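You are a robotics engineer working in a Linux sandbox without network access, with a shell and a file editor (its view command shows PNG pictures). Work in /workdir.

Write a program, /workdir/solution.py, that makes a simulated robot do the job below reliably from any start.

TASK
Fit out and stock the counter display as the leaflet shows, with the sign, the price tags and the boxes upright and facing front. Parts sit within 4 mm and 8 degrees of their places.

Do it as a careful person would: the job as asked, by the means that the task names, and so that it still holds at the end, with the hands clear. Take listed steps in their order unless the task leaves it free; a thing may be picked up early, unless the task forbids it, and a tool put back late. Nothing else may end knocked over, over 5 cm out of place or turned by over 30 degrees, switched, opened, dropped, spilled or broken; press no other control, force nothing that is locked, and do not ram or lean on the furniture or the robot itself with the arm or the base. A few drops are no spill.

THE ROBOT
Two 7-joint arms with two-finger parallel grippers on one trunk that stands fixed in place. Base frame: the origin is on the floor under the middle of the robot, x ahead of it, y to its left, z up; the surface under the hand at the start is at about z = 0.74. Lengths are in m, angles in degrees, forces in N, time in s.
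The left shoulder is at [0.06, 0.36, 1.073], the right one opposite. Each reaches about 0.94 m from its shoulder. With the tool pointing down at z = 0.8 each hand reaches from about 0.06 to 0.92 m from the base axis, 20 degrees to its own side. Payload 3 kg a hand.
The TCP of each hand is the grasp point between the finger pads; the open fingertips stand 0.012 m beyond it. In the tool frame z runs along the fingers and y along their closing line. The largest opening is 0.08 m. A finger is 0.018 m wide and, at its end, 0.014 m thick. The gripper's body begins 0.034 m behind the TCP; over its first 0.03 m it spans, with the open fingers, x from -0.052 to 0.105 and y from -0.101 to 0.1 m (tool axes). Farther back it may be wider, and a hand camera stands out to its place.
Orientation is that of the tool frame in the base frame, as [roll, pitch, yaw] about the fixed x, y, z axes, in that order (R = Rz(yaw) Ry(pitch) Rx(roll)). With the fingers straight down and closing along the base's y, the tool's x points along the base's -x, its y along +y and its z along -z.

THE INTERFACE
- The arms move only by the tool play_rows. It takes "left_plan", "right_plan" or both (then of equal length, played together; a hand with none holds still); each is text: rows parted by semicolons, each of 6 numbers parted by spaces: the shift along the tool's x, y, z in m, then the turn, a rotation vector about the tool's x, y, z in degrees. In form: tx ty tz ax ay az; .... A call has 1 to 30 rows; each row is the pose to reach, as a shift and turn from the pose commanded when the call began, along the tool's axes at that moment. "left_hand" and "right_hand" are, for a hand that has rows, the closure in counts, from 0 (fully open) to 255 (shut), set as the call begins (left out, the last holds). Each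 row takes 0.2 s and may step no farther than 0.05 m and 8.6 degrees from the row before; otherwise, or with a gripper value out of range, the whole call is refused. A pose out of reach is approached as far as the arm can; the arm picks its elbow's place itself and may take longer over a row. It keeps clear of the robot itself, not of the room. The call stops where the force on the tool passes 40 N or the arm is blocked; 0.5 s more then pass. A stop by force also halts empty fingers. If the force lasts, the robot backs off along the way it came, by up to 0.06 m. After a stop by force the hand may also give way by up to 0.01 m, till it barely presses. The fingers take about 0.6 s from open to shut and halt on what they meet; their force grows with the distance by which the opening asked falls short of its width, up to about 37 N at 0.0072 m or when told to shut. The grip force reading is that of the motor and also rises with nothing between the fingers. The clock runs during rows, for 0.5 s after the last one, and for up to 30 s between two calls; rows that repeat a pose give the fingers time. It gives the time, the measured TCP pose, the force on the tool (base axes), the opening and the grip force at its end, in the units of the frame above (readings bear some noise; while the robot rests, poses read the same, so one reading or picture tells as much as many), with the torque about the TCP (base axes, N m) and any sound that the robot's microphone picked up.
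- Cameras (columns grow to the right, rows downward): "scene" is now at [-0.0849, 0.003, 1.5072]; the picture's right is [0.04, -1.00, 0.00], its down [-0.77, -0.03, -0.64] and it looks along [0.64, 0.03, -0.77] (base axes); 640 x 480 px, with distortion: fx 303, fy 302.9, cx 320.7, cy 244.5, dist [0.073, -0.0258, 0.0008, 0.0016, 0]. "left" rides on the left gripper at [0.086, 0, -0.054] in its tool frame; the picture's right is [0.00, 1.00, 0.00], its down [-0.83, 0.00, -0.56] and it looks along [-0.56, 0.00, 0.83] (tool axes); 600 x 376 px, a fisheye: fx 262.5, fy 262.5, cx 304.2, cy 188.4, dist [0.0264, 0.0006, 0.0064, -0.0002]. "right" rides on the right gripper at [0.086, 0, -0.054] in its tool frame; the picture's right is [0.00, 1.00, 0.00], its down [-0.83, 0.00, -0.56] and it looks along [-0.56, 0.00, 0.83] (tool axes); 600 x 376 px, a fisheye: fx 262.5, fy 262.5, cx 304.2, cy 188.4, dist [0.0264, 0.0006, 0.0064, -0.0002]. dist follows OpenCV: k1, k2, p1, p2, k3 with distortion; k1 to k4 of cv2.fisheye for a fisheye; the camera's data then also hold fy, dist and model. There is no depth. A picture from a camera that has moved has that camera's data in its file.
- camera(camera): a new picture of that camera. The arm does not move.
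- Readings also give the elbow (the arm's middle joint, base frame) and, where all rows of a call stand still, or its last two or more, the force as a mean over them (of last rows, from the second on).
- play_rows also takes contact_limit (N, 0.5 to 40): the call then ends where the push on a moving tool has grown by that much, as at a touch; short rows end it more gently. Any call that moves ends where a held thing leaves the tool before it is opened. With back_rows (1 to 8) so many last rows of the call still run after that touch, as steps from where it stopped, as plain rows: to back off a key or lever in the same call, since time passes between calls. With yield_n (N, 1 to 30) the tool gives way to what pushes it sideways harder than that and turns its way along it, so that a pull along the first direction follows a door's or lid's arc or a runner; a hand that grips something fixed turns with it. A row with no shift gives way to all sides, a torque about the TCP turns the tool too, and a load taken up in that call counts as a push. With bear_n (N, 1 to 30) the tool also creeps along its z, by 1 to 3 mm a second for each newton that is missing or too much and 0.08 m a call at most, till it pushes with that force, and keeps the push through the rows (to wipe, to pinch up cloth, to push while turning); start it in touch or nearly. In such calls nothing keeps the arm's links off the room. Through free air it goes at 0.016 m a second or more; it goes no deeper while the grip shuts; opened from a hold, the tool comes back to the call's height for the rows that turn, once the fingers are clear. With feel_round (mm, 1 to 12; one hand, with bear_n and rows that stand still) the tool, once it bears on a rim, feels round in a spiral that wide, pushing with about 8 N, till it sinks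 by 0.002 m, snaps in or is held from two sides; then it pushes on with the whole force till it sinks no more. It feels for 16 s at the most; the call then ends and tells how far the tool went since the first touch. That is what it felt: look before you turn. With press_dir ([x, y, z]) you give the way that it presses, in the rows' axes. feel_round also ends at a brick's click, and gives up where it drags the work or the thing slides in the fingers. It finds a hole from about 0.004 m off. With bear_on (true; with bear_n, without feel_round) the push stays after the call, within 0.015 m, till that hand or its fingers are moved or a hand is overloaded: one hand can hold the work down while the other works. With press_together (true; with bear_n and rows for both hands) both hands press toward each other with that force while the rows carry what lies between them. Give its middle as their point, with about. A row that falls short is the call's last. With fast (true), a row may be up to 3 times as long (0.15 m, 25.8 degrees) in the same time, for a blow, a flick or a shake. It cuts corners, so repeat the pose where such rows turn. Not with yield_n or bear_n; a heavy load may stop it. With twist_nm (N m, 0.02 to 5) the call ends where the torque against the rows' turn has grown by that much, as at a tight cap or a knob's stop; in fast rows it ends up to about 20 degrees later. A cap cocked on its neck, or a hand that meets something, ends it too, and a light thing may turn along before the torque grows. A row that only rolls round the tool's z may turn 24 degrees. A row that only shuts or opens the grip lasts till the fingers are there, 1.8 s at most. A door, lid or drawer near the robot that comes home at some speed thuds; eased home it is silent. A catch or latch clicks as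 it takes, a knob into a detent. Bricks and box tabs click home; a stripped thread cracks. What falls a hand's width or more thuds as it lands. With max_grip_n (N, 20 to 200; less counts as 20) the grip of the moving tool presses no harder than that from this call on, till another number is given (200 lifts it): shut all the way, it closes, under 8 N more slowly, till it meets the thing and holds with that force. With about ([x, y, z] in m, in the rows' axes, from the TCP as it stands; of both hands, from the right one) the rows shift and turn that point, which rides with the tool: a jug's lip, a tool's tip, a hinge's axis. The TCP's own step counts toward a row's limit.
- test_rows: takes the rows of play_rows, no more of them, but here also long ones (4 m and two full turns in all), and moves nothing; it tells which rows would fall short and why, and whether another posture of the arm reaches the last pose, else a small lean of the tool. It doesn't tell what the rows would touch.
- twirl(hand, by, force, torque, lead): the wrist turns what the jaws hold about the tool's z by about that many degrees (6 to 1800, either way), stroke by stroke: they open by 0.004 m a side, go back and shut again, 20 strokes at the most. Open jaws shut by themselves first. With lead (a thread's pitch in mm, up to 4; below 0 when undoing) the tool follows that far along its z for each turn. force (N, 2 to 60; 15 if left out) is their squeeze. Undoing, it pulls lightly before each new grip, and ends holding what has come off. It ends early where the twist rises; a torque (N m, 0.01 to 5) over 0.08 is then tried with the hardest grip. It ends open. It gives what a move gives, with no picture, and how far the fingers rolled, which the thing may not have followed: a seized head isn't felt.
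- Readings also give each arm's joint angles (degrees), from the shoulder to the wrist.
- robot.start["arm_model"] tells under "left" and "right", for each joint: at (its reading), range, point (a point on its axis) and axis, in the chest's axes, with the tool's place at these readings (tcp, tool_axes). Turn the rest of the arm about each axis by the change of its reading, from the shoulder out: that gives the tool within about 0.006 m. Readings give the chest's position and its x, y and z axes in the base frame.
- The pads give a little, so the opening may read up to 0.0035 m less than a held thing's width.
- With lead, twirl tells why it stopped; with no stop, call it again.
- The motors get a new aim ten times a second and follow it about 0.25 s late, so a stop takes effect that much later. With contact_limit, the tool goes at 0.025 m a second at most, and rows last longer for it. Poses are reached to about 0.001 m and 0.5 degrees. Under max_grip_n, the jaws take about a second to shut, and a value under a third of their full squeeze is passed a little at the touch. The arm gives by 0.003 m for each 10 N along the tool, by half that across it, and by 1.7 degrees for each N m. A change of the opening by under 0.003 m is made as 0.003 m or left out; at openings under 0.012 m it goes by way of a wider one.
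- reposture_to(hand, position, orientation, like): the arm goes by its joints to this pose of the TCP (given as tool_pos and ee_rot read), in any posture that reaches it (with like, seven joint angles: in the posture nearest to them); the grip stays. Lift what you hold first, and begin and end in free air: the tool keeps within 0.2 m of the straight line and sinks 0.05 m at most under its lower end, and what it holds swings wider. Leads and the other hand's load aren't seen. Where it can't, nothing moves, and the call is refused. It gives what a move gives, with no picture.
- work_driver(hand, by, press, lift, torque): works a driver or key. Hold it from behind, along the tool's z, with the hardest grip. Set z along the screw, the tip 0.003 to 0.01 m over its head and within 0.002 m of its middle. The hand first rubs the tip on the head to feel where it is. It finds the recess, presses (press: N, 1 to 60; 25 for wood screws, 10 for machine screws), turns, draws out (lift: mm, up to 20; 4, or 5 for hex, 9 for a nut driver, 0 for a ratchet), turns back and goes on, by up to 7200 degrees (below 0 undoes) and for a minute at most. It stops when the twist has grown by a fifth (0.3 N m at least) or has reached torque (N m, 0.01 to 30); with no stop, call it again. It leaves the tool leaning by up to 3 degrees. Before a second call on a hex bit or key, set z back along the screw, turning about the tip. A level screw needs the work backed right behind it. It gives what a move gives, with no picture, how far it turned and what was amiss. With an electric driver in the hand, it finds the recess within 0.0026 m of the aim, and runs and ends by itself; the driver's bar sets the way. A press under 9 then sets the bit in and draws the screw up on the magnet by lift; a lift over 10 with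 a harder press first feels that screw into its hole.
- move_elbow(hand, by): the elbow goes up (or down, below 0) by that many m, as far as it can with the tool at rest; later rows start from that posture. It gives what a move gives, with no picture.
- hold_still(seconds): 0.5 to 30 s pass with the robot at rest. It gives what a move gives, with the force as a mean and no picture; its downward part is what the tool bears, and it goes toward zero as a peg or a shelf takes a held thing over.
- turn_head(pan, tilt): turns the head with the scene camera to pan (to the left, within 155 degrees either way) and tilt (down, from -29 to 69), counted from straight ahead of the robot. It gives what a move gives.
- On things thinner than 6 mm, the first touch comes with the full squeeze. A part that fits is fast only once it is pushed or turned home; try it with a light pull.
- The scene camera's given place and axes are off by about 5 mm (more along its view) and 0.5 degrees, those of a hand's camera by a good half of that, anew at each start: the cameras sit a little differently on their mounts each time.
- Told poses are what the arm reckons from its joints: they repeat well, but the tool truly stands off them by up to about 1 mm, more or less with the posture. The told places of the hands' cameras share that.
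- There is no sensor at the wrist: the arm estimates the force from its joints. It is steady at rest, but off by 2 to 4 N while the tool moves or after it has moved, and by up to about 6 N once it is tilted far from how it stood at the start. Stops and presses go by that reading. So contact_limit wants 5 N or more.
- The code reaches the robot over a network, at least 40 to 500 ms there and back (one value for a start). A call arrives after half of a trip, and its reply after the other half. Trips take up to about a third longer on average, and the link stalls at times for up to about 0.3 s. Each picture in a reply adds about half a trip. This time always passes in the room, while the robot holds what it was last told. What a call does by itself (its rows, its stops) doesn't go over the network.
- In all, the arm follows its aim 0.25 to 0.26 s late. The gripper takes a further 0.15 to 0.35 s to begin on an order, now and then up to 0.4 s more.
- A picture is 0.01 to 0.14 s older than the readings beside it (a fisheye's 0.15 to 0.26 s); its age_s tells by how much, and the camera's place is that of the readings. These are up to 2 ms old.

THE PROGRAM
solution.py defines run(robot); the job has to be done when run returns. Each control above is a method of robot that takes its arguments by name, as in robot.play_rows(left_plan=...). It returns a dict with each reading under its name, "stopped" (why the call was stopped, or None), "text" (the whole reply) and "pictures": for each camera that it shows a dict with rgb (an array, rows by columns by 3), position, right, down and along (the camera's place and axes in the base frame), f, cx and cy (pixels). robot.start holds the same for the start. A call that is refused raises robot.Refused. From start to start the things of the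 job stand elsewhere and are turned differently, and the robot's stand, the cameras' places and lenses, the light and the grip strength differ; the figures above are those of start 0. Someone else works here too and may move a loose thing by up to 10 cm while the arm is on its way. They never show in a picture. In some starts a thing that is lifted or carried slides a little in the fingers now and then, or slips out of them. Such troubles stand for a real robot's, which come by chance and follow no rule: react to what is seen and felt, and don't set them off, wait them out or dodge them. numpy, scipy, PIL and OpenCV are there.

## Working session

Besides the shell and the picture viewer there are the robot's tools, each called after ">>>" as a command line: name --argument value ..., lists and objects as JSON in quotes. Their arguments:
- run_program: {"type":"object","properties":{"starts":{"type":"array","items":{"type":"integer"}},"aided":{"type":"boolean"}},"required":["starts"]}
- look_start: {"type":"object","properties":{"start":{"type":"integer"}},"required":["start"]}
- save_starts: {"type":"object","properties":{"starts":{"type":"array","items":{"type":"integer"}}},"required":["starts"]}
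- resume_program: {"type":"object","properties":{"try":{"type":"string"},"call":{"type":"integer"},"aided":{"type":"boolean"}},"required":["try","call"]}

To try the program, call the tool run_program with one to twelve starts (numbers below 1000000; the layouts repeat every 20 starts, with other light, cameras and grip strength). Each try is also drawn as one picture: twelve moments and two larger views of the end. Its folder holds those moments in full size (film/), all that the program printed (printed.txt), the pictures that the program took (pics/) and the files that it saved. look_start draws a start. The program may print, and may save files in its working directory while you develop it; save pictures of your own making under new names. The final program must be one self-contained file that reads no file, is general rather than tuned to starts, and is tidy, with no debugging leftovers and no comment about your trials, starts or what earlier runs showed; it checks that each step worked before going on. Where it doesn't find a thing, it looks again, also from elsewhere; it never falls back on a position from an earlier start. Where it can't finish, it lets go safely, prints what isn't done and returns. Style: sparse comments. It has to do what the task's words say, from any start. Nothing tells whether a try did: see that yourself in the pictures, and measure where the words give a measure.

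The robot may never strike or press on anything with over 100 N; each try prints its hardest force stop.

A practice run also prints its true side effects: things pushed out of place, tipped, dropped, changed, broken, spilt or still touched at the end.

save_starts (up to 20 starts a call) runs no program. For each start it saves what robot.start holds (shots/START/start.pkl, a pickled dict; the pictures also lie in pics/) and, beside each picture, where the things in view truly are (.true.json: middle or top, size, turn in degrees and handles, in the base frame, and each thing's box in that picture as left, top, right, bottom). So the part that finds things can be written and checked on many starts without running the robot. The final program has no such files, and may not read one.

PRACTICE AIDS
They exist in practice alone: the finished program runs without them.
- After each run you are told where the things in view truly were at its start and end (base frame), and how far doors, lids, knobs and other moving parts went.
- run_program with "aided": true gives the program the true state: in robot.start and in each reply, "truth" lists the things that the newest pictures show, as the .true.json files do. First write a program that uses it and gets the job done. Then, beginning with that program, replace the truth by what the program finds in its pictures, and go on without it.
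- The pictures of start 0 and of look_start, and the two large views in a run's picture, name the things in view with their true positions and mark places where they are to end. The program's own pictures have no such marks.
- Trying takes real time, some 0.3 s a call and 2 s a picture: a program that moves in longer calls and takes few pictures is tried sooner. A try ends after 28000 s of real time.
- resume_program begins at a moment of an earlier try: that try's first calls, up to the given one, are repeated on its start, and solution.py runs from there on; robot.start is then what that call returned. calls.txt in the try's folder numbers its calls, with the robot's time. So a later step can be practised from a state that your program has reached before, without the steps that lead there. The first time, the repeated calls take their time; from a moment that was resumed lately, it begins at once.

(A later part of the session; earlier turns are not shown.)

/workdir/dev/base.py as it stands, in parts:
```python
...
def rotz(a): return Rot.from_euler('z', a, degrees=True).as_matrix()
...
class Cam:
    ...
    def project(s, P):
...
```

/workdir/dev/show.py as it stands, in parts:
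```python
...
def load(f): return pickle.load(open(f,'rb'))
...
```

```bash
cd /workdir && cat solution.py && cat dev/fitdisp.py && cat dev/show.py && cat dev/ortho.py
```

```text
import numpy as np, cv2, pickle
from scipy.spatial.transform import Rotation as Rot

def rpy(r): return Rot.from_euler('xyz', r, degrees=True).as_matrix()
def rotz(a): return Rot.from_euler('z', a, degrees=True).as_matrix()
def roty(a): return Rot.from_euler('y', a, degrees=True).as_matrix()
def rotx(a): return Rot.from_euler('x', a, degrees=True).as_matrix()
DOWN = np.diag([-1., 1., -1.])

class Cam:
    def __init__(s, p):
        s.p = p; s.rgb = p.get('rgb'); s.o = np.array(p['position'], float)
        R = np.array([p['right'], p['down'], p['along']], float).T
        u, _, v = np.linalg.svd(R); s.R = u @ v
        s.K = np.array([[p['f'], 0, p['cx']], [0, p.get('fy', p['f']), p['cy']], [0, 0, 1.]])
        s.d = np.array(p['dist'], float); s.fish = p['model'] == 'fisheye'
    def project(s, P):
        P = np.asarray(P, float); q = (P.reshape(-1, 3) - s.o) @ s.R
        if s.fish:
            r = np.hypot(q[:, 0], q[:, 1]) + 1e-12; t = np.arctan2(r, q[:, 2]); t2 = t * t
            td = t * (1 + t2 * (s.d[0] + t2 * (s.d[1] + t2 * (s.d[2] + t2 * s.d[3]))))
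            xy = q[:, :2] * (td / r)[:, None]
        else:
            z = np.maximum(q[:, 2], 1e-3); x, y = q[:, 0] / z, q[:, 1] / z; r2 = np.minimum(x * x + y * y, 2.5)
            k = 1 + r2 * (s.d[0] + r2 * (s.d[1] + r2 * s.d[4]))
            xy = np.c_[x * k + 2 * s.d[2] * x * y + s.d[3] * (r2 + 2 * x * x), y * k + s.d[2] * (r2 + 2 * y * y) + 2 * s.d[3] * x * y]
        return (xy * [s.K[0, 0], s.K[1, 1]] + s.K[:2, 2]).reshape(P.shape[:-1] + (2,))
    def rays(s, uv):
        uv = np.asarray(uv, float).reshape(-1, 2)
        if s.fish:
            xy = (uv - s.K[:2, 2]) / [s.K[0, 0], s.K[1, 1]]; td = np.hypot(*xy.T) + 1e-12; t = td.copy()
            for _ in range(12):
                t2 = t * t; t = td / (1 + t2 * (s.d[0] + t2 * (s.d[1] + t2 * (s.d[2] + t2 * s.d[3]))))
            q = np.c_[xy * (np.sin(t) / td)[:, None], np.cos(t)]
        else:
            xy = cv2.undistortPoints(uv.reshape(-1, 1, 2), s.K, s.d).reshape(-1, 2)
            q = np.c_[xy, np.ones(len(xy))]; q /= np.linalg.norm(q, axis=1)[:, None]
        return q @ s.R.T
    def on_z(s, uv, z):
        d = s.rays(uv); return s.o + d * ((z - s.o[2]) / d[:, 2])[:, None]
    def warp(s, o, ex, ey, w, h, res, interp=cv2.INTER_CUBIC):
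        i, j = np.meshgrid(np.arange(int(w / res)), np.arange(int(h / res)))
        P = np.array(o) + i[..., None] * res * np.array(ex) + j[..., None] * res * np.array(ey)
        uv = s.project(P).astype(np.float32)
        return cv2.remap(s.rgb, uv[..., 0], uv[..., 1], interp)

class Bot:
    def __init__(s, robot):
        s.r = robot; s.last = robot.start; s.log = []
    def pose(s, h):
        return np.array(s.last[h + '_tool_pos'], float), rpy(s.last[h + '_ee_rot'])
    def rows(s, h, way, step=0.04, turn=7.0):
        p0, R0 = s.pose(h); p, R = p0, R0; out = []
        for q, Q in way:
            q = np.array(q, float); w = Rot.from_matrix(R.T @ Q).as_rotvec()
            n = max(1, int(np.ceil(max(np.linalg.norm(q - p) / step, np.degrees(np.linalg.norm(w)) / turn))))
            for k in range(1, n + 1):
                pk = p + (q - p) * k / n; Rk = R @ Rot.from_rotvec(w * k / n).as_matrix()
                out.append(np.r_[R0.T @ (pk - p0), Rot.from_matrix(R0.T @ Rk).as_rotvec(degrees=True)])
            p, R = q, Q
        return out
    def go(s, h, way, grip=None, step=0.04, turn=7.0, **kw):
        rows = s.rows(h, way, step, turn)
        assert len(rows) <= 30, len(rows)
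        kw[h + '_plan'] = '; '.join(' '.join('%.5f' % v for v in r) for r in rows)
        if grip is not None: kw[h + '_hand'] = int(grip)
        s.last = s.r.play_rows(**kw)
        p, R = s.pose(h)
        if s.last['stopped']: print(h, 'to', np.round(way[-1][0], 4), 'err mm', np.round((p - way[-1][0]) * 1000, 1), 'deg', np.round(Rot.from_matrix(R.T @ way[-1][1]).as_rotvec(degrees=True), 1), s.last['stopped'], s.last[h + '_ft_force'], s.last[h + '_joint angles'], s.last[h+'_opening'], 't', s.last['t'])
        return s.last
    def shot(s, c, name=None):
        r = s.r.camera(camera=c); p = r['pictures'][c]
        if name: pickle.dump(dict(p, state={k: v for k, v in s.last.items() if k != 'pictures'}, truth=r.get('truth')), open(name + '.pkl', 'wb'))
        return Cam(p)
CAM_P = np.array([0.086, 0, -0.054]); CAM_A = np.array([-0.563, 0, 0.8264])
def view(target, dist, yaw, pitch_down):
    """Tool pose whose camera looks at target; yaw = heading of view; pitch_down = degrees below the horizontal."""
    R = rotz(yaw) @ roty(pitch_down - 55.73) @ DOWN
    c = np.array(target) - dist * (R @ CAM_A)
    return c - R @ CAM_P, R

def run(robot):
    import builtins
    b = Bot(robot)
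    pickle.dump({k:v for k,v in robot.start.items() if k!='pictures'},open('start.pkl','wb'))
    TT=robot.start['truth']
    T = {t['name']: t for t in TT}
    d = T['counter display']; c = np.array(d['centre']); c[2] = 0.74
    b.go('right', [((0.32,-0.62,1.15), DOWN)])
    b.go('left', [((0.32,0.62,1.15), DOWN)])
    b.shot('scene','scene')
    def look(h, t, dist, yaw, pd, name):
        b.go(h, [view(t, dist, yaw, pd)], step=0.048, turn=8.3)
        b.shot(h, name)
    bx=np.mean([t['centre'] for t in TT if t['name']=='mini cling film box'],0)
    sv=np.mean([t['centre'] for t in TT if t['name']=='mini cling film roll'],0)
    rd=np.array(T['snack bag roll']['centre'])+[0,-0.088,0]
    s = np.array(T['header sign']['centre'])
    L,R='left','right'
    look(L, sv, 0.33, 0, 70,'silver')
    look(L, bx, 0.33, 0, 65,'boxes')
    look(L, bx+[0.26,-0.02,0.1], 0.33, 0, 30,'leaflet')
    look(L, c+[0,0,0.05], 0.33, 20, 60,'dl0')
    look(L, c+[0,0,0.05], 0.30, -45, 70,'dl1')
    look(L, c+[0,0,0.05], 0.30, -110, 55,'dl2')
    look(L, s+[-0.03,0,-0.04], 0.33, 0, 62,'rackl')
    b.go('left', [((0.32,0.62,1.15), DOWN)])
    look(R, rd, 0.33, 0, 70,'red')
    look(R, rd+[0.22,0,0], 0.33, 0, 65,'green')
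    look(R, c+[0,0,0.05], 0.33, -20, 60,'dr0')
    look(R, c+[0,0,0.05], 0.30, 45, 60,'dr1')
    look(R, c+[0,0,0.05], 0.30, 100, 55,'dr2')
    look(R, s+[-0.03,0,-0.04], 0.33, 0, 62,'rackr')
import sys; sys.path.insert(0,'/workdir/dev')
from ortho import *
from scipy.ndimage import map_coordinates, gaussian_filter1d
P0=dict(zl=25,zu=85,zt=70,zb=5, dw=5.8, dl=59.5, dh=15, vl=-74, vu=75, tl=40.5, tw=5.4, tu=113, tvu=2.3, tvl=-147, th=15, sl=104.5, sw=5.5, sv=146, sh=30,
        W=218, Wi=215, wh=30, wl=64, f0=-141, f1=-4, f2=8, f3=151, BW=222, B0=-153.5,B1=153.5,
        c0=23,c1=203,ch=8, cin=6.5, cout=56, rmid=5.2, rout=58, rin=55, rh=3,ct=4.5,cb=14)
def boxes(p):
    g=type('g',(),p); B=[]
    def b(u0,u1,v0,v1,z0,z1,k): B.append((np.array([min(u0,u1),min(v0,v1),z0])/1e3,np.array([max(u0,u1),max(v0,v1),z1])/1e3,k))
    b(-g.dw,g.dw,g.vl-g.dl,g.vl+g.dl,g.zl,g.zl+g.dh,'dark'); b(-g.dw,g.dw,g.vu-g.dl,g.vu+g.dl,g.zu,g.zu+g.dh,'dark')
    b(-g.sl,g.sl,g.sv-g.sw,g.sv+g.sw,g.zu,g.zu+g.sh,'dark')
    for s in(-1,1):
        b(s*g.tu-g.tl,s*g.tu+g.tl,g.tvu-g.tw,g.tvu+g.tw,g.zt,g.zt+g.th,'dark'); b(s*g.tu-g.tl,s*g.tu+g.tl,g.tvl-g.tw,g.tvl+g.tw,g.zb,g.zb+g.th,'dark')
        b(s*g.Wi,s*g.W,g.vl-g.wl,g.vl+g.wl,g.zl,g.zl+g.wh,'light'); b(s*g.Wi,s*g.W,g.vu-g.wl,g.vu+g.wl,g.zu,g.zu+g.wh,'light')
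    b(-g.BW,g.BW,g.B0,g.B1,0,g.zb,'base'); b(-g.W,g.W,g.f0,g.f1,g.zb,g.zl,'light'); b(-g.W,g.W,g.f1,g.f3,g.zb,g.zt,'light'); b(-g.W,g.W,g.f2,g.f3,g.zt,g.zu,'light')
    return B
def edges(B):
    E=[]
    for bi,(lo,hi,k) in enumerate(B):
        for a in range(3):
            b,c=(a+1)%3,(a+2)%3
            for sb in(-1,1):
                for sc in(-1,1):
                    p=lo.copy(); p[b]=hi[b] if sb>0 else lo[b]; p[c]=hi[c] if sc>0 else lo[c]; q=p.copy(); q[a]=hi[a]
                    E.append((p,q,np.eye(3)[b]*sb,np.eye(3)[c]*sc,k,bi))
    return E
def occluded(P,o,B):
    d=o-P; hit=np.zeros(len(P),bool)
    with np.errstate(all='ignore'):
        for lo,hi,k in B:
            t0=(lo+3e-4-P)/d;t1=(hi-3e-4-P)/d
            a=np.minimum(t0,t1).max(1);b=np.maximum(t0,t1).min(1)
            hit|=(a<b)&(b>0)&(a<1)
    return hit
def okmask(uv):
    x,y=uv.T
    return (np.hypot(x-304,y-188)<280)&(y>6)&(y<335)&~((y>248)&(((x>80)&(x<222))|((x>385)&(x<525))))
def measure(c,O,Rd,B,rng):
    E=edges(B); o=Rd.T@(c.o-O); g=cv2.GaussianBlur(c.rgb.astype(np.float32).mean(2),(0,0),0.6); out=[]
    for ei,(p,q,n1,n2,k,bi) in enumerate(E):
        f1,f2=(o-p)@n1>0,(o-p)@n2>0
        if f1==f2: continue
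        L=np.linalg.norm(q-p)
        if L<0.008: continue
        n=int(L/0.004); t=np.linspace(0.002/L,1-0.002/L,n); P=p+t[:,None]*(q-p)
        W=P@Rd.T+O; uv=c.project(W); tg=c.project(W+Rd@(q-p)/L*1e-4)-uv; ln=np.linalg.norm(tg,axis=1); tg/=ln[:,None]; nr=tg[:,::-1]*[1,-1]
        ow=c.project(W+Rd@(n1+n2)*1e-4)-uv; nr*=np.sign((ow*nr).sum(1))[:,None]
        ok=okmask(uv)&~occluded(P,o,B)&(ln>0.03)
        if not ok.any(): continue
        s=np.arange(-rng-1,rng+1.01,0.25); X=uv[:,None]+s[None,:,None]*nr[:,None]
        pr=map_coordinates(g,[X[...,1],X[...,0]],order=1,mode='nearest'); gr=gaussian_filter1d(pr,2,axis=1,order=1)*4
        if k=='light': gr=abs(gr)
        j=gr[:,4:-4].argmax(1)+4; i=np.arange(n); a,b,cc=gr[i,j-1],gr[i,j],gr[i,j+1]
        off=s[j]+0.25*0.5*(a-cc)/np.minimum(a-2*b+cc,-1e-6)
        ok&=(b>8)&(j>4)&(j<len(s)-5)
        for m in np.where(ok)[0]: out.append((ei,t[m],*(uv[m]+off[m]*nr[m]),*nr[m],{'dark':1,'light':0,'base':1}[k]))
    return np.array(out)
def draw(c,O,Rd,B,sc=3):
    im=cv2.resize(c.rgb[:,:,::-1],None,fx=sc,fy=sc,interpolation=cv2.INTER_CUBIC); o=Rd.T@(c.o-O)
    for p,q,n1,n2,k,bi in edges(B):
        P=p+np.linspace(0,1,int(np.linalg.norm(q-p)/0.003)+2)[:,None]*(q-p); P=P[~occluded(P,o,B)]
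        for u in (c.project(P@Rd.T+O)+0.5)*sc-0.5: cv2.circle(im,(int(round(u[0])),int(round(u[1]))),1,(0,0,255),-1)
    return im[::-1,::-1]
if __name__=='__main__':
    idx=[0,1,2,3,4,5,6,7,9,10,11,12,13,14,15,22,23,24,25,26,27,28]
    cams=[Cam(load('runs/004_start13/v%02d.pkl'%i)) for i in idx]
    keys=[k for k in P0 if k not in('c0','c1','ch','cin','cout','rmid','rout','rin','rh','ct','cb')]
    nk=len(keys); nv=len(cams)
    x=np.r_[np.zeros(nk),np.zeros(4),np.zeros(12),np.zeros(3*nv),0]
    def un(x):
        p=dict(P0); p.update({k:P0[k]+v for k,v in zip(keys,x)}); y=x[nk:]
        O=np.array([0.599,0.038,0.74])+y[:3]/1e3; Rd=rotz(-87+y[3]); cs=[]
        for n,(i,c) in enumerate(zip(idx,cams)):
            e=y[4:10] if i<22 else y[10:16]; d=fixed(c,np.r_[e[:3]/1e3,np.radians(e[3:])]); d.o=d.o+y[16+3*n:19+3*n]/1e3; cs.append(d)
        return p,O,Rd,cs
    sig=np.r_[np.full(nk,3),0.5,0.5,0.3,0.4,[2.5]*3,[.3]*3,[2.5]*3,[.3]*3,np.full(3*nv,0.4),0.5]
    sig[keys.index('B0')]=sig[keys.index('B1')]=sig[keys.index('BW')]=0.3
    for it,rng in enumerate((6,4,3,2,1.5)):
        p,O,Rd,cs=un(x); B=boxes(p); M=[measure(c,O,Rd,B,rng) for c in cs]
        def res(x):
            p,O,Rd,cs=un(x); E=edges(boxes(p)); A=np.array([e[0] for e in E]);Q=np.array([e[1] for e in E]); r=[]
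            for c,m in zip(cs,M):
                ei=m[:,0].astype(int); P=A[ei]+m[:,1:2]*(Q[ei]-A[ei]); r.append(((c.project(P@Rd.T+O)-m[:,2:4])*m[:,4:6]).sum(1)+x[-1]*m[:,6])
            return np.concatenate(r)
        for _ in range(4):
            r=res(x); J=np.array([(res(x+np.eye(len(x))[k]*0.01)-r)/0.01 for k in range(len(x))]).T if _==0 else J
            w=1/(1+(r/(rng/4))**2)/1.5**2
            x=x-np.linalg.solve(J.T@(J*w[:,None])+np.diag(1/sig**2),J.T@(w*r)+x/sig**2)
        print(it,len(r),np.median(abs(r)))
    p,O,Rd,cs=un(x); print({k:round(float(p[k]),2) for k in keys}); print(np.round(x[nk:nk+16],2),x[-1]); print(np.round(x[nk+16:-1].reshape(-1,3),1).tolist())
    pickle.dump((p,O,Rd,dict(zip(idx,cs)),x[nk+4:nk+16]),open('dev/fit4.pkl','wb'))
    cv2.imwrite('tmp/a.png',draw(cs[2],O,Rd,boxes(p),2.5))
import sys; sys.path.insert(0,'/workdir/dev')
from base import *
def load(f): return pickle.load(open(f,'rb'))
def show(files,cols,out,sc=1.6):
    ims=[]
    for f in files:
        if f.endswith('.pkl'): im=load(f)['rgb'][::-1,::-1,::-1]
        else:
            im=cv2.imread(f)
            if im.shape[0]==376: im=im[::-1,::-1]
        im=cv2.resize(np.ascontiguousarray(im),None,fx=sc,fy=sc,interpolation=cv2.INTER_CUBIC)
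        cv2.putText(im,f.split('/')[-1],(5,20),0,0.6,(255,255,255),2); ims.append(im)
    h=max(i.shape[0] for i in ims);w=max(i.shape[1] for i in ims)
    M=np.zeros(((len(ims)+cols-1)//cols*h,cols*w,3),np.uint8)
    for k,i in enumerate(ims): M[k//cols*h:k//cols*h+i.shape[0],k%cols*w:k%cols*w+i.shape[1]]=i
    cv2.imwrite(out,M)
if __name__=='__main__': show(sys.argv[4:],int(sys.argv[1]),sys.argv[3],float(sys.argv[2]))
import sys; sys.path.insert(0,'/workdir/dev')
from ba import *
def ortho(c,O,Rd,plane,val,a0,a1,b0,b1,res,grid=0.01,gain=1.0):
    # plane 'z': a=u,b=v ; 'u': a=v,b=z ; 'v': a=u,b=z
    e=np.eye(3); ia,ib,ic={'z':(0,1,2),'u':(1,2,0),'v':(0,2,1)}[plane]
    o=O+Rd@(e[ia]*a0+e[ib]*b1+e[ic]*val)
    im=c.warp(o,Rd@e[ia],-Rd@e[ib],a1-a0,b1-b0,res)[:,:,::-1].copy()
    im=(255*(im/255.)**(1/gain)).astype(np.uint8)
    ov=im.copy()
    for a in np.arange(np.ceil(a0/grid)*grid,a1,grid):
        x=int(round((a-a0)/res)); cv2.line(ov,(x,0),(x,im.shape[0]),(255,255,0),1); cv2.putText(im,'%d'%round(a*1000),(x+1,10),0,0.35,(0,0,255),1)
    for b in np.arange(np.ceil(b0/grid)*grid,b1,grid):
        y=int(round((b1-b)/res)); cv2.line(ov,(0,y),(im.shape[1],y),(255,255,0),1); cv2.putText(im,'%d'%round(b*1000),(0,y-1),0,0.35,(0,0,255),1)
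    return cv2.addWeighted(im,0.8,ov,0.2,0)
def stack(ims):
    w=max(i.shape[1] for i in ims); return np.vstack([np.pad(i,((0,4),(0,w-i.shape[1]),(0,0))) for i in ims])
```

```bash
cd /workdir && python3 dev/show.py 3 0.9 tmp/a.png data/13/{scene,silver,boxes,dl0,dl1,rackl,red,green,dr0}.pkl; cat shots/13/*.true.json 2>/dev/null | head -c 1500; ls shots/13 shots/13/pics; python3 -c "
import pickle
s=pickle.load(open('data/13/start.pkl','rb'))
for k,v in s.items():
    if k!='truth': print(k, str(v)[:1500])
print(s['truth'][:3])
"
```

```text
shots/13:
pics
start.pkl

shots/13/pics:
000_left.json
000_left.png
000_left.true.json
000_right.json
000_right.png
000_right.true.json
000_scene.json
000_scene.png
000_scene.true.json
stopped None
text t: 0.0
left_tool_pos: [0.5811, 0.2272, 1.0573]
left_ee_rot: [180.0, -0.1, -180.0]
left_ft_force: [0.0, 0.0, 0.0]
left_torque: [0.0, 0.0, 0.0]
left_opening: 0.08
left_grasp_force: 0.0
left_joint angles: [9.4, -0.8, 4.9, 121.6, 0.1, 59.3, 14.2]
left_elbow: [0.135, 0.3399, 1.3898]
right_tool_pos: [0.5878, -0.1961, 1.0841]
right_ee_rot: [-180.0, 0.0, -180.0]
right_ft_force: [0.0, 0.0, 0.0]
right_torque: [0.0, 0.0, 0.0]
right_opening: 0.08
right_grasp_force: 0.0
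right_joint angles: [12.6, 0.3, 4.7, 116.2, 0.0, 63.5, 17.3]
right_elbow: [0.1399, -0.3347, 1.389]
chest position: [0.0002, 0.0, 1.0729]
chest axes: [[1.0, 0.0, 0.0], [0.0, 1.0, 0.0], [0.0, 0.0, 1.0]]
head pan, tilt: [0.9, 50.4]
t 0.0
left_tool_pos [0.5811, 0.2272, 1.0573]
left_ee_rot [180.0, -0.1, -180.0]
left_ft_force [0.0, 0.0, 0.0]
left_torque [0.0, 0.0, 0.0]
left_opening 0.08
left_grasp_force 0.0
left_joint angles [9.4, -0.8, 4.9, 121.6, 0.1, 59.3, 14.2]
left_elbow [0.135, 0.3399, 1.3898]
right_tool_pos [0.5878, -0.1961, 1.0841]
right_ee_rot [-180.0, 0.0, -180.0]
right_ft_force [0.0, 0.0, 0.0]
right_torque [0.0, 0.0, 0.0]
right_opening 0.08
right_grasp_force 0.0
right_joint angles [12.6, 0.3, 4.7, 116.2, 0.0, 63.5, 17.3]
right_elbow [0.1399, -0.3347, 1.389]
chest position [0.0002, 0.0, 1.0729]
chest axes [[1.0, 0.0, 0.0], [0.0, 1.0, 0.0], [0.0, 0.0, 1.0]]
head pan, tilt [0.9, 50.4]
arm_model {'left': {'at': [9.37, -0.83, 4.92, 121.63, 0.1, 59.26, 14.24], 'range': [[-164.0, 164.0], [-99.0, 99.0], [-164.0, 164.0], [6.0, 174.0], [-164.0, 164.0], [-33.0, 179.0], [-209.0, 119.0]], 'point': [[0.06, 0.36, 0.0], [0.06, 0.36, 0.0], [0.0555, 0.3607, 0.316], [0.1354, 0.3404, 0.3172], [0.496, 0.2487, 0.1914], [0.496, 0.2487, 0.1914], [0.5812, 0.2271, 0.0843]], 'axis': [[0.0, 0.0, -1.0], [0.1628, 0.9867, 0.0], [0.0143, -0.0024, -0.9999], [0.2468, 0.9691, 0.0012], [-0.8325, 0.2114, 0.5121], [0.246, 0.9693, -0.0002], [0.0011, -0.0001, 1.0]], 'slides': [False, False, False, False, False, False, False], 'tcp': [0.5811, 0.2271, -0.0157], 'tool_axes': [[-1.0, -0.0001, 0.0011], [-0.0001, 1.0, 0.0001], [-0.0011, 0.0001, -1.0]]}, 'right': {'at': [12.59, 0.25, 4.67, 116.25, -0.02, 63.51, 17.28], 'range': [[-164.0, 164.0], [-99.0, 99.0], [-164.0, 164.0], [6.0, 174.0], [-164.0, 164.0], [-33.0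, 179.0], [-209.0, 119.0]], 'point': [[0.06, -0.36, 0.0], [0.06, -0.36, 0.0], [0.0614, -0.3597, 0.316], [0.1401, -0.3352, 0.3156], [0.5035, -0.2223, 0.2182], [0.5035, -0.2223, 0.2182], [0.5875, -0.1962, 0.1111]], 'axis': [[0.0, 0.0, 1.0], [-0.218, 0.976, 0.0], [0.0043, 0.001, 1.0], [-0.2967, 0.955, 0.0004], [0.8546, 0.2657, -0.4461], [-0.2969, 0.9549, 0.0], [-0.0001, 0.0, -1.0]], 'slides': [False, False, False, False, False, False, False], 'tcp': [0.5875, -0.1962, 0.0111], 'tool_axes': [[-1.0, 0.0002, 0.0001], [0.0002, 1.0, 0.0], [-0.0001, 0.0, -1.0]]}}
[{'name': 'counter display', 'centre': [0.599, 0.038, 0.797], 'size': [0.444, 0.307, 0.115], 'yaw': -87.0, 'tilt': 0, 'foot_top_z': [0.74, 0.855]}, {'name': 'white price tag', 'centre': [0.298, -0.023, 0.779], 'size': [0.072, 0.003, 0.058], 'yaw': -90.0, 'tilt': 0, 'foot_top_z': [0.75, 0.808]}, {'name': 'red price tag', 'centre': [0.297, 0.197, 0.779], 'size': [0.072, 0.003, 0.058], 'yaw': -90.0, 'tilt': 0, 'foot_top_z': [0.75, 0.808]}]
```

View /workdir/tmp/a.png

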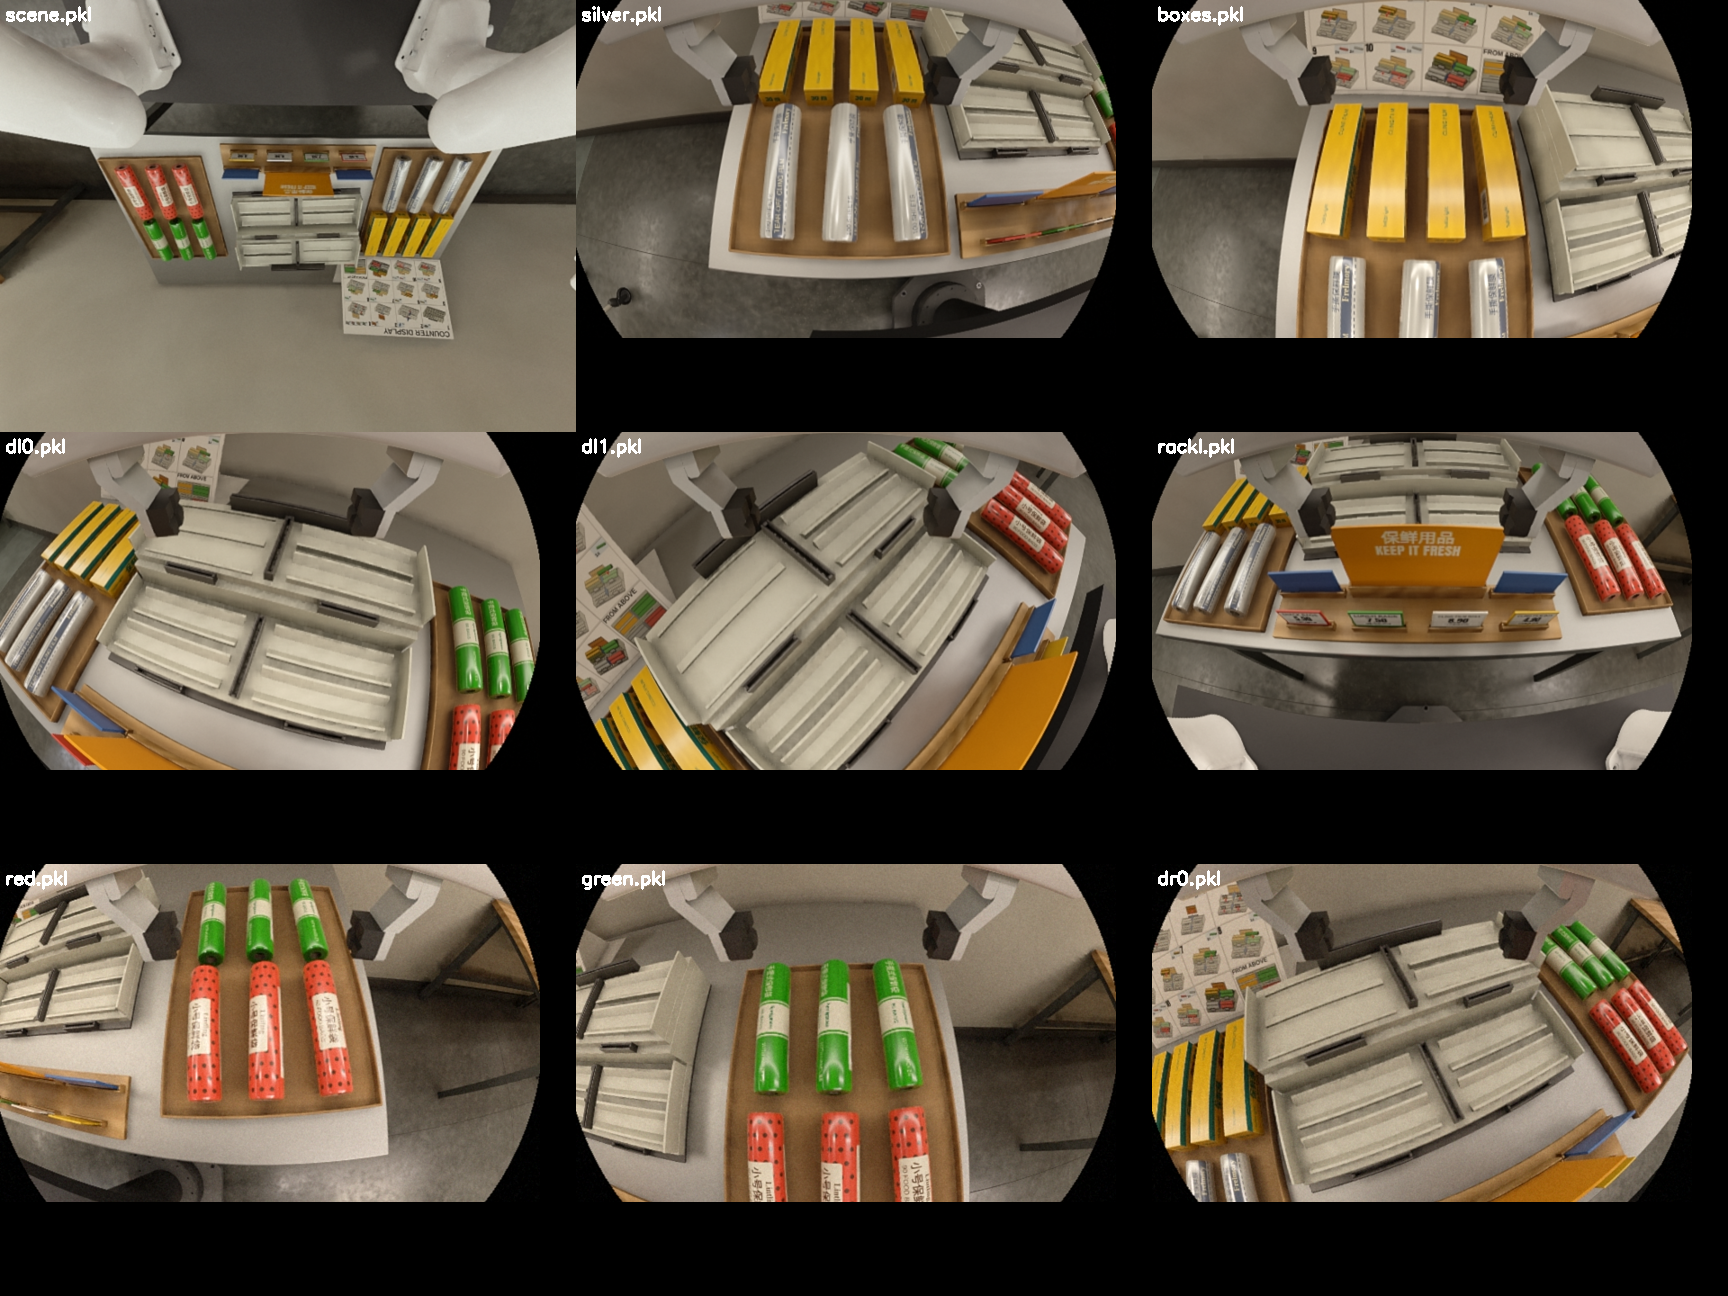

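```bash
cd /workdir && cat > tmp/col.py <<'E'
import sys; sys.path.insert(0,'dev')
from show import *
import collections
def wb(rgb):
    f=rgb[::3,::3].reshape(-1,3).astype(float); m=f.max(1); f=f[(m>70)&(m<245)]
    g=np.ones(3)
    for lim in (0.35,0.2,0.12):
        q=f*g; s=1-q.min(1)/q.max(1); k=f[s<lim]; k=k[k.sum(1)>=np.percentile(k.sum(1),50)]
        w=np.median(k/k.mean(1)[:,None],0); g=1/w
    return g,np.percentile(k.mean(1),70)
rng=np.random.default_rng(0)
S=collections.defaultdict(list)
for n in range(20):
    TT=load(f'data/{n}/start.pkl')['truth']; out=[]
    for pic,names in (('scene',None),('silver',['mini cling film roll']),('boxes',['mini cling film box']),('red',['snack bag roll']),('rackl',['tag','divider','sign']),('rackr',['tag','divider','sign'])):
        p=load(f'data/{n}/{pic}.pkl'); c=Cam(p); g,lv=wb(c.rgb); out.append((np.round(g,2).tolist(),int(lv)))
        for t in TT:
            if t['name']=='counter display' or (names and not any(k in t['name'] for k in names)): continue
            R=rotz(t['yaw']); sz=np.array(t['size']); q=rng.uniform(-.42,.42,(200,3))*sz
            if sz[1]<0.01: q[:,1]=0; q[:,2]=abs(q[:,2])
            else: q[:,2]=sz[2]/2-0.002; q[:,1]*=0.7
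            uv=np.round(c.project(q@R.T+t['centre'])).astype(int); uv=uv[(uv>=0).all(1)&(uv[:,0]<c.rgb.shape[1])&(uv[:,1]<c.rgb.shape[0])]
            S[(t['name'],'scene' if pic=='scene' else 'hand')].append(c.rgb[uv[:,1],uv[:,0]]*g/lv)
    print(n,out[0],out[1],out[3])
import matplotlib; matplotlib.use('Agg'); import matplotlib.pyplot as plt
fig,ax=plt.subplots(4,5,figsize=(17,12)); ax=ax.ravel()
for a,(k,v) in zip(ax,sorted(S.items())):
    f=np.concatenate(v).astype(np.float32); h=cv2.cvtColor(f[None],cv2.COLOR_RGB2HSV)[0]
    a.scatter((h[:,0]+60)%360-60,h[:,1],s=2,c=np.clip(f*0.7,0,1)); a.set_title(str(k)); a.set_xlim(-60,260); a.set_ylim(0,1); a.grid()
plt.tight_layout(); plt.savefig('tmp/a.png',dpi=90)
E
python3 tmp/col.py
```

```text
0 ([0.98, 0.97, 1.05], 164) ([0.91, 0.99, 1.11], 195) ([0.92, 0.99, 1.1], 164)
1 ([0.95, 0.97, 1.1], 182) ([0.94, 0.98, 1.1], 165) ([0.95, 0.97, 1.09], 188)
2 ([0.92, 0.98, 1.11], 181) ([0.98, 0.98, 1.05], 162) ([0.96, 0.99, 1.05], 143)
3 ([0.95, 0.99, 1.06], 161) ([1.0, 0.99, 1.02], 150) ([0.96, 1.0, 1.04], 161)
4 ([0.94, 0.98, 1.11], 175) ([0.92, 0.98, 1.11], 179) ([0.84, 1.01, 1.21], 160)
5 ([0.9, 0.97, 1.16], 183) ([0.96, 0.97, 1.07], 174) ([0.92, 0.98, 1.12], 202)
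6 ([0.94, 0.99, 1.07], 169) ([1.0, 0.99, 1.01], 178) ([0.99, 0.99, 1.02], 175)
7 ([0.95, 0.99, 1.07], 187) ([0.97, 0.98, 1.05], 171) ([0.97, 0.99, 1.05], 174)
8 ([0.92, 0.99, 1.12], 188) ([0.96, 0.98, 1.07], 168) ([0.95, 0.99, 1.07], 163)
9 ([0.95, 0.98, 1.08], 182) ([0.95, 0.99, 1.07], 183) ([0.93, 0.99, 1.09], 172)
10 ([0.99, 0.98, 1.04], 165) ([1.0, 0.98, 1.02], 177) ([0.97, 0.99, 1.04], 162)
11 ([0.98, 0.96, 1.07], 189) ([0.92, 0.99, 1.1], 167) ([0.9, 0.99, 1.13], 183)
12 ([0.95, 0.97, 1.08], 176) ([0.96, 0.98, 1.07], 175) ([0.95, 0.98, 1.08], 189)
13 ([0.94, 0.98, 1.09], 168) ([0.93, 0.99, 1.08], 165) ([0.92, 0.99, 1.1], 193)
14 ([0.97, 0.99, 1.05], 154) ([1.03, 0.97, 1.0], 155) ([0.96, 0.99, 1.05], 173)
15 ([0.93, 0.97, 1.13], 181) ([0.97, 0.98, 1.06], 186) ([0.98, 0.97, 1.06], 173)
16 ([0.95, 0.99, 1.06], 177) ([1.0, 0.99, 1.02], 158) ([1.02, 0.99, 1.0], 202)
17 ([0.92, 0.99, 1.1], 176) ([0.95, 0.99, 1.06], 169) ([0.97, 0.99, 1.04], 171)
18 ([0.99, 0.97, 1.04], 180) ([0.97, 0.98, 1.06], 169) ([0.99, 0.98, 1.04], 177)
19 ([0.89, 0.99, 1.17], 152) ([0.93, 0.99, 1.09], 142) ([0.94, 0.99, 1.08], 155)Traceback (most recent call last):
  File "/workdir/tmp/col.py", line 25, in <module>
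    import matplotlib; matplotlib.use('Agg'); import matplotlib.pyplot as plt
    ^^^^^^^^^^^^^^^^^
ModuleNotFoundError: No module named 'matplotlib'
```

```bash
cd /workdir && python3 - <<'E'
s=open('tmp/col.py').read()
s=s[:s.index('import matplotlib')].replace("    print(n,out[0],out[1],out[3])\n","")
s+='''
for k,v in sorted(S.items()):
    f=np.concatenate(v).astype(np.float32); h=cv2.cvtColor(f[None],cv2.COLOR_RGB2HSV)[0]; H=(h[:,0]+60)%360-60
    m=h[:,1]>0.35
    print(k,'sat',np.round(np.percentile(h[:,1],[5,25,50,75,95]),2),'val',np.round(np.percentile(h[:,2],[5,50,95]),2),'hue(sat)',np.round(np.percentile(H[m],[5,25,50,75,95])) if m.any() else '')
'''
open('tmp/col.py','w').write(s)
E
python3 tmp/col.py; python3 dev/show.py 3 0.9 tmp/a.png data/{4,16,19}/rackl.pkl data/{4,16,19}/green.pkl data/{7,16,19}/silver.pkl
```

```text
('green price tag', 'hand') sat [0.01 0.03 0.06 0.13 0.46] val [0.42 0.72 0.93] hue(sat) [ 54.  95. 101. 104. 109.]
('green price tag', 'scene') sat [0.01 0.03 0.08 0.21 0.51] val [0.37 0.64 0.86] hue(sat) [35. 43. 55. 68. 84.]
('header sign', 'hand') sat [0.29 0.61 0.98 0.99 1.  ] val [0.67 0.79 0.9 ] hue(sat) [32. 34. 35. 36. 38.]
('header sign', 'scene') sat [0.36 0.58 0.97 0.99 1.  ] val [0.72 0.85 0.98] hue(sat) [35. 37. 38. 38. 40.]
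('mini cling film box', 'hand') sat [0.44 0.64 0.8  0.87 0.91] val [1.01 1.16 1.25] hue(sat) [43. 45. 47. 48. 50.]
('mini cling film box', 'scene') sat [0.59 0.8  0.86 0.89 0.92] val [0.43 1.06 1.13] hue(sat) [46. 47. 48. 48. 54.]
('mini cling film roll', 'hand') sat [0.01 0.02 0.03 0.06 0.13] val [0.69 1.02 1.31] hue(sat) [32. 33. 33. 34. 35.]
('mini cling film roll', 'scene') sat [0.02 0.06 0.08 0.12 0.34] val [0.58 0.94 1.25] hue(sat) [30. 32. 33. 34. 36.]
('red price tag', 'hand') sat [0.01 0.03 0.07 0.21 0.54] val [0.43 0.8  1.  ] hue(sat) [ 5.  7.  8. 10. 24.]
('red price tag', 'scene') sat [0.02 0.05 0.12 0.31 0.54] val [0.38 0.72 0.89] hue(sat) [10. 13. 17. 24. 34.]
('shelf divider', 'hand') sat [0.48 0.53 0.56 0.59 0.63] val [0.4  0.56 0.75] hue(sat) [219. 220. 222. 223. 226.]
('shelf divider', 'scene') sat [0.33 0.57 0.6  0.63 0.68] val [0.43 0.58 0.8 ] hue(sat) [218. 219. 221. 222. 224.]
('snack bag roll', 'hand') sat [0.03 0.08 0.47 0.67 0.74] val [0.81 1.14 1.28] hue(sat) [ 6.  8.  9. 10. 13.]
('snack bag roll', 'scene') sat [0.03 0.12 0.46 0.6  0.71] val [0.62 1.02 1.22] hue(sat) [ 4.  8.  9. 14. 28.]
('white price tag', 'hand') sat [0.01 0.02 0.04 0.06 0.15] val [0.36 0.79 1.11] hue(sat) [29. 33. 34. 35. 37.]
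('white price tag', 'scene') sat [0.01 0.02 0.04 0.08 0.39] val [0.35 0.72 0.97] hue(sat) [32. 33. 34. 35. 37.]
('yellow price tag', 'hand') sat [0.01 0.04 0.1  0.29 0.61] val [0.4 0.8 1.1] hue(sat) [39. 43. 45. 46. 48.]
('yellow price tag', 'scene') sat [0.01 0.05 0.15 0.35 0.63] val [0.36 0.73 0.92] hue(sat) [34. 38. 42. 44. 46.]
```

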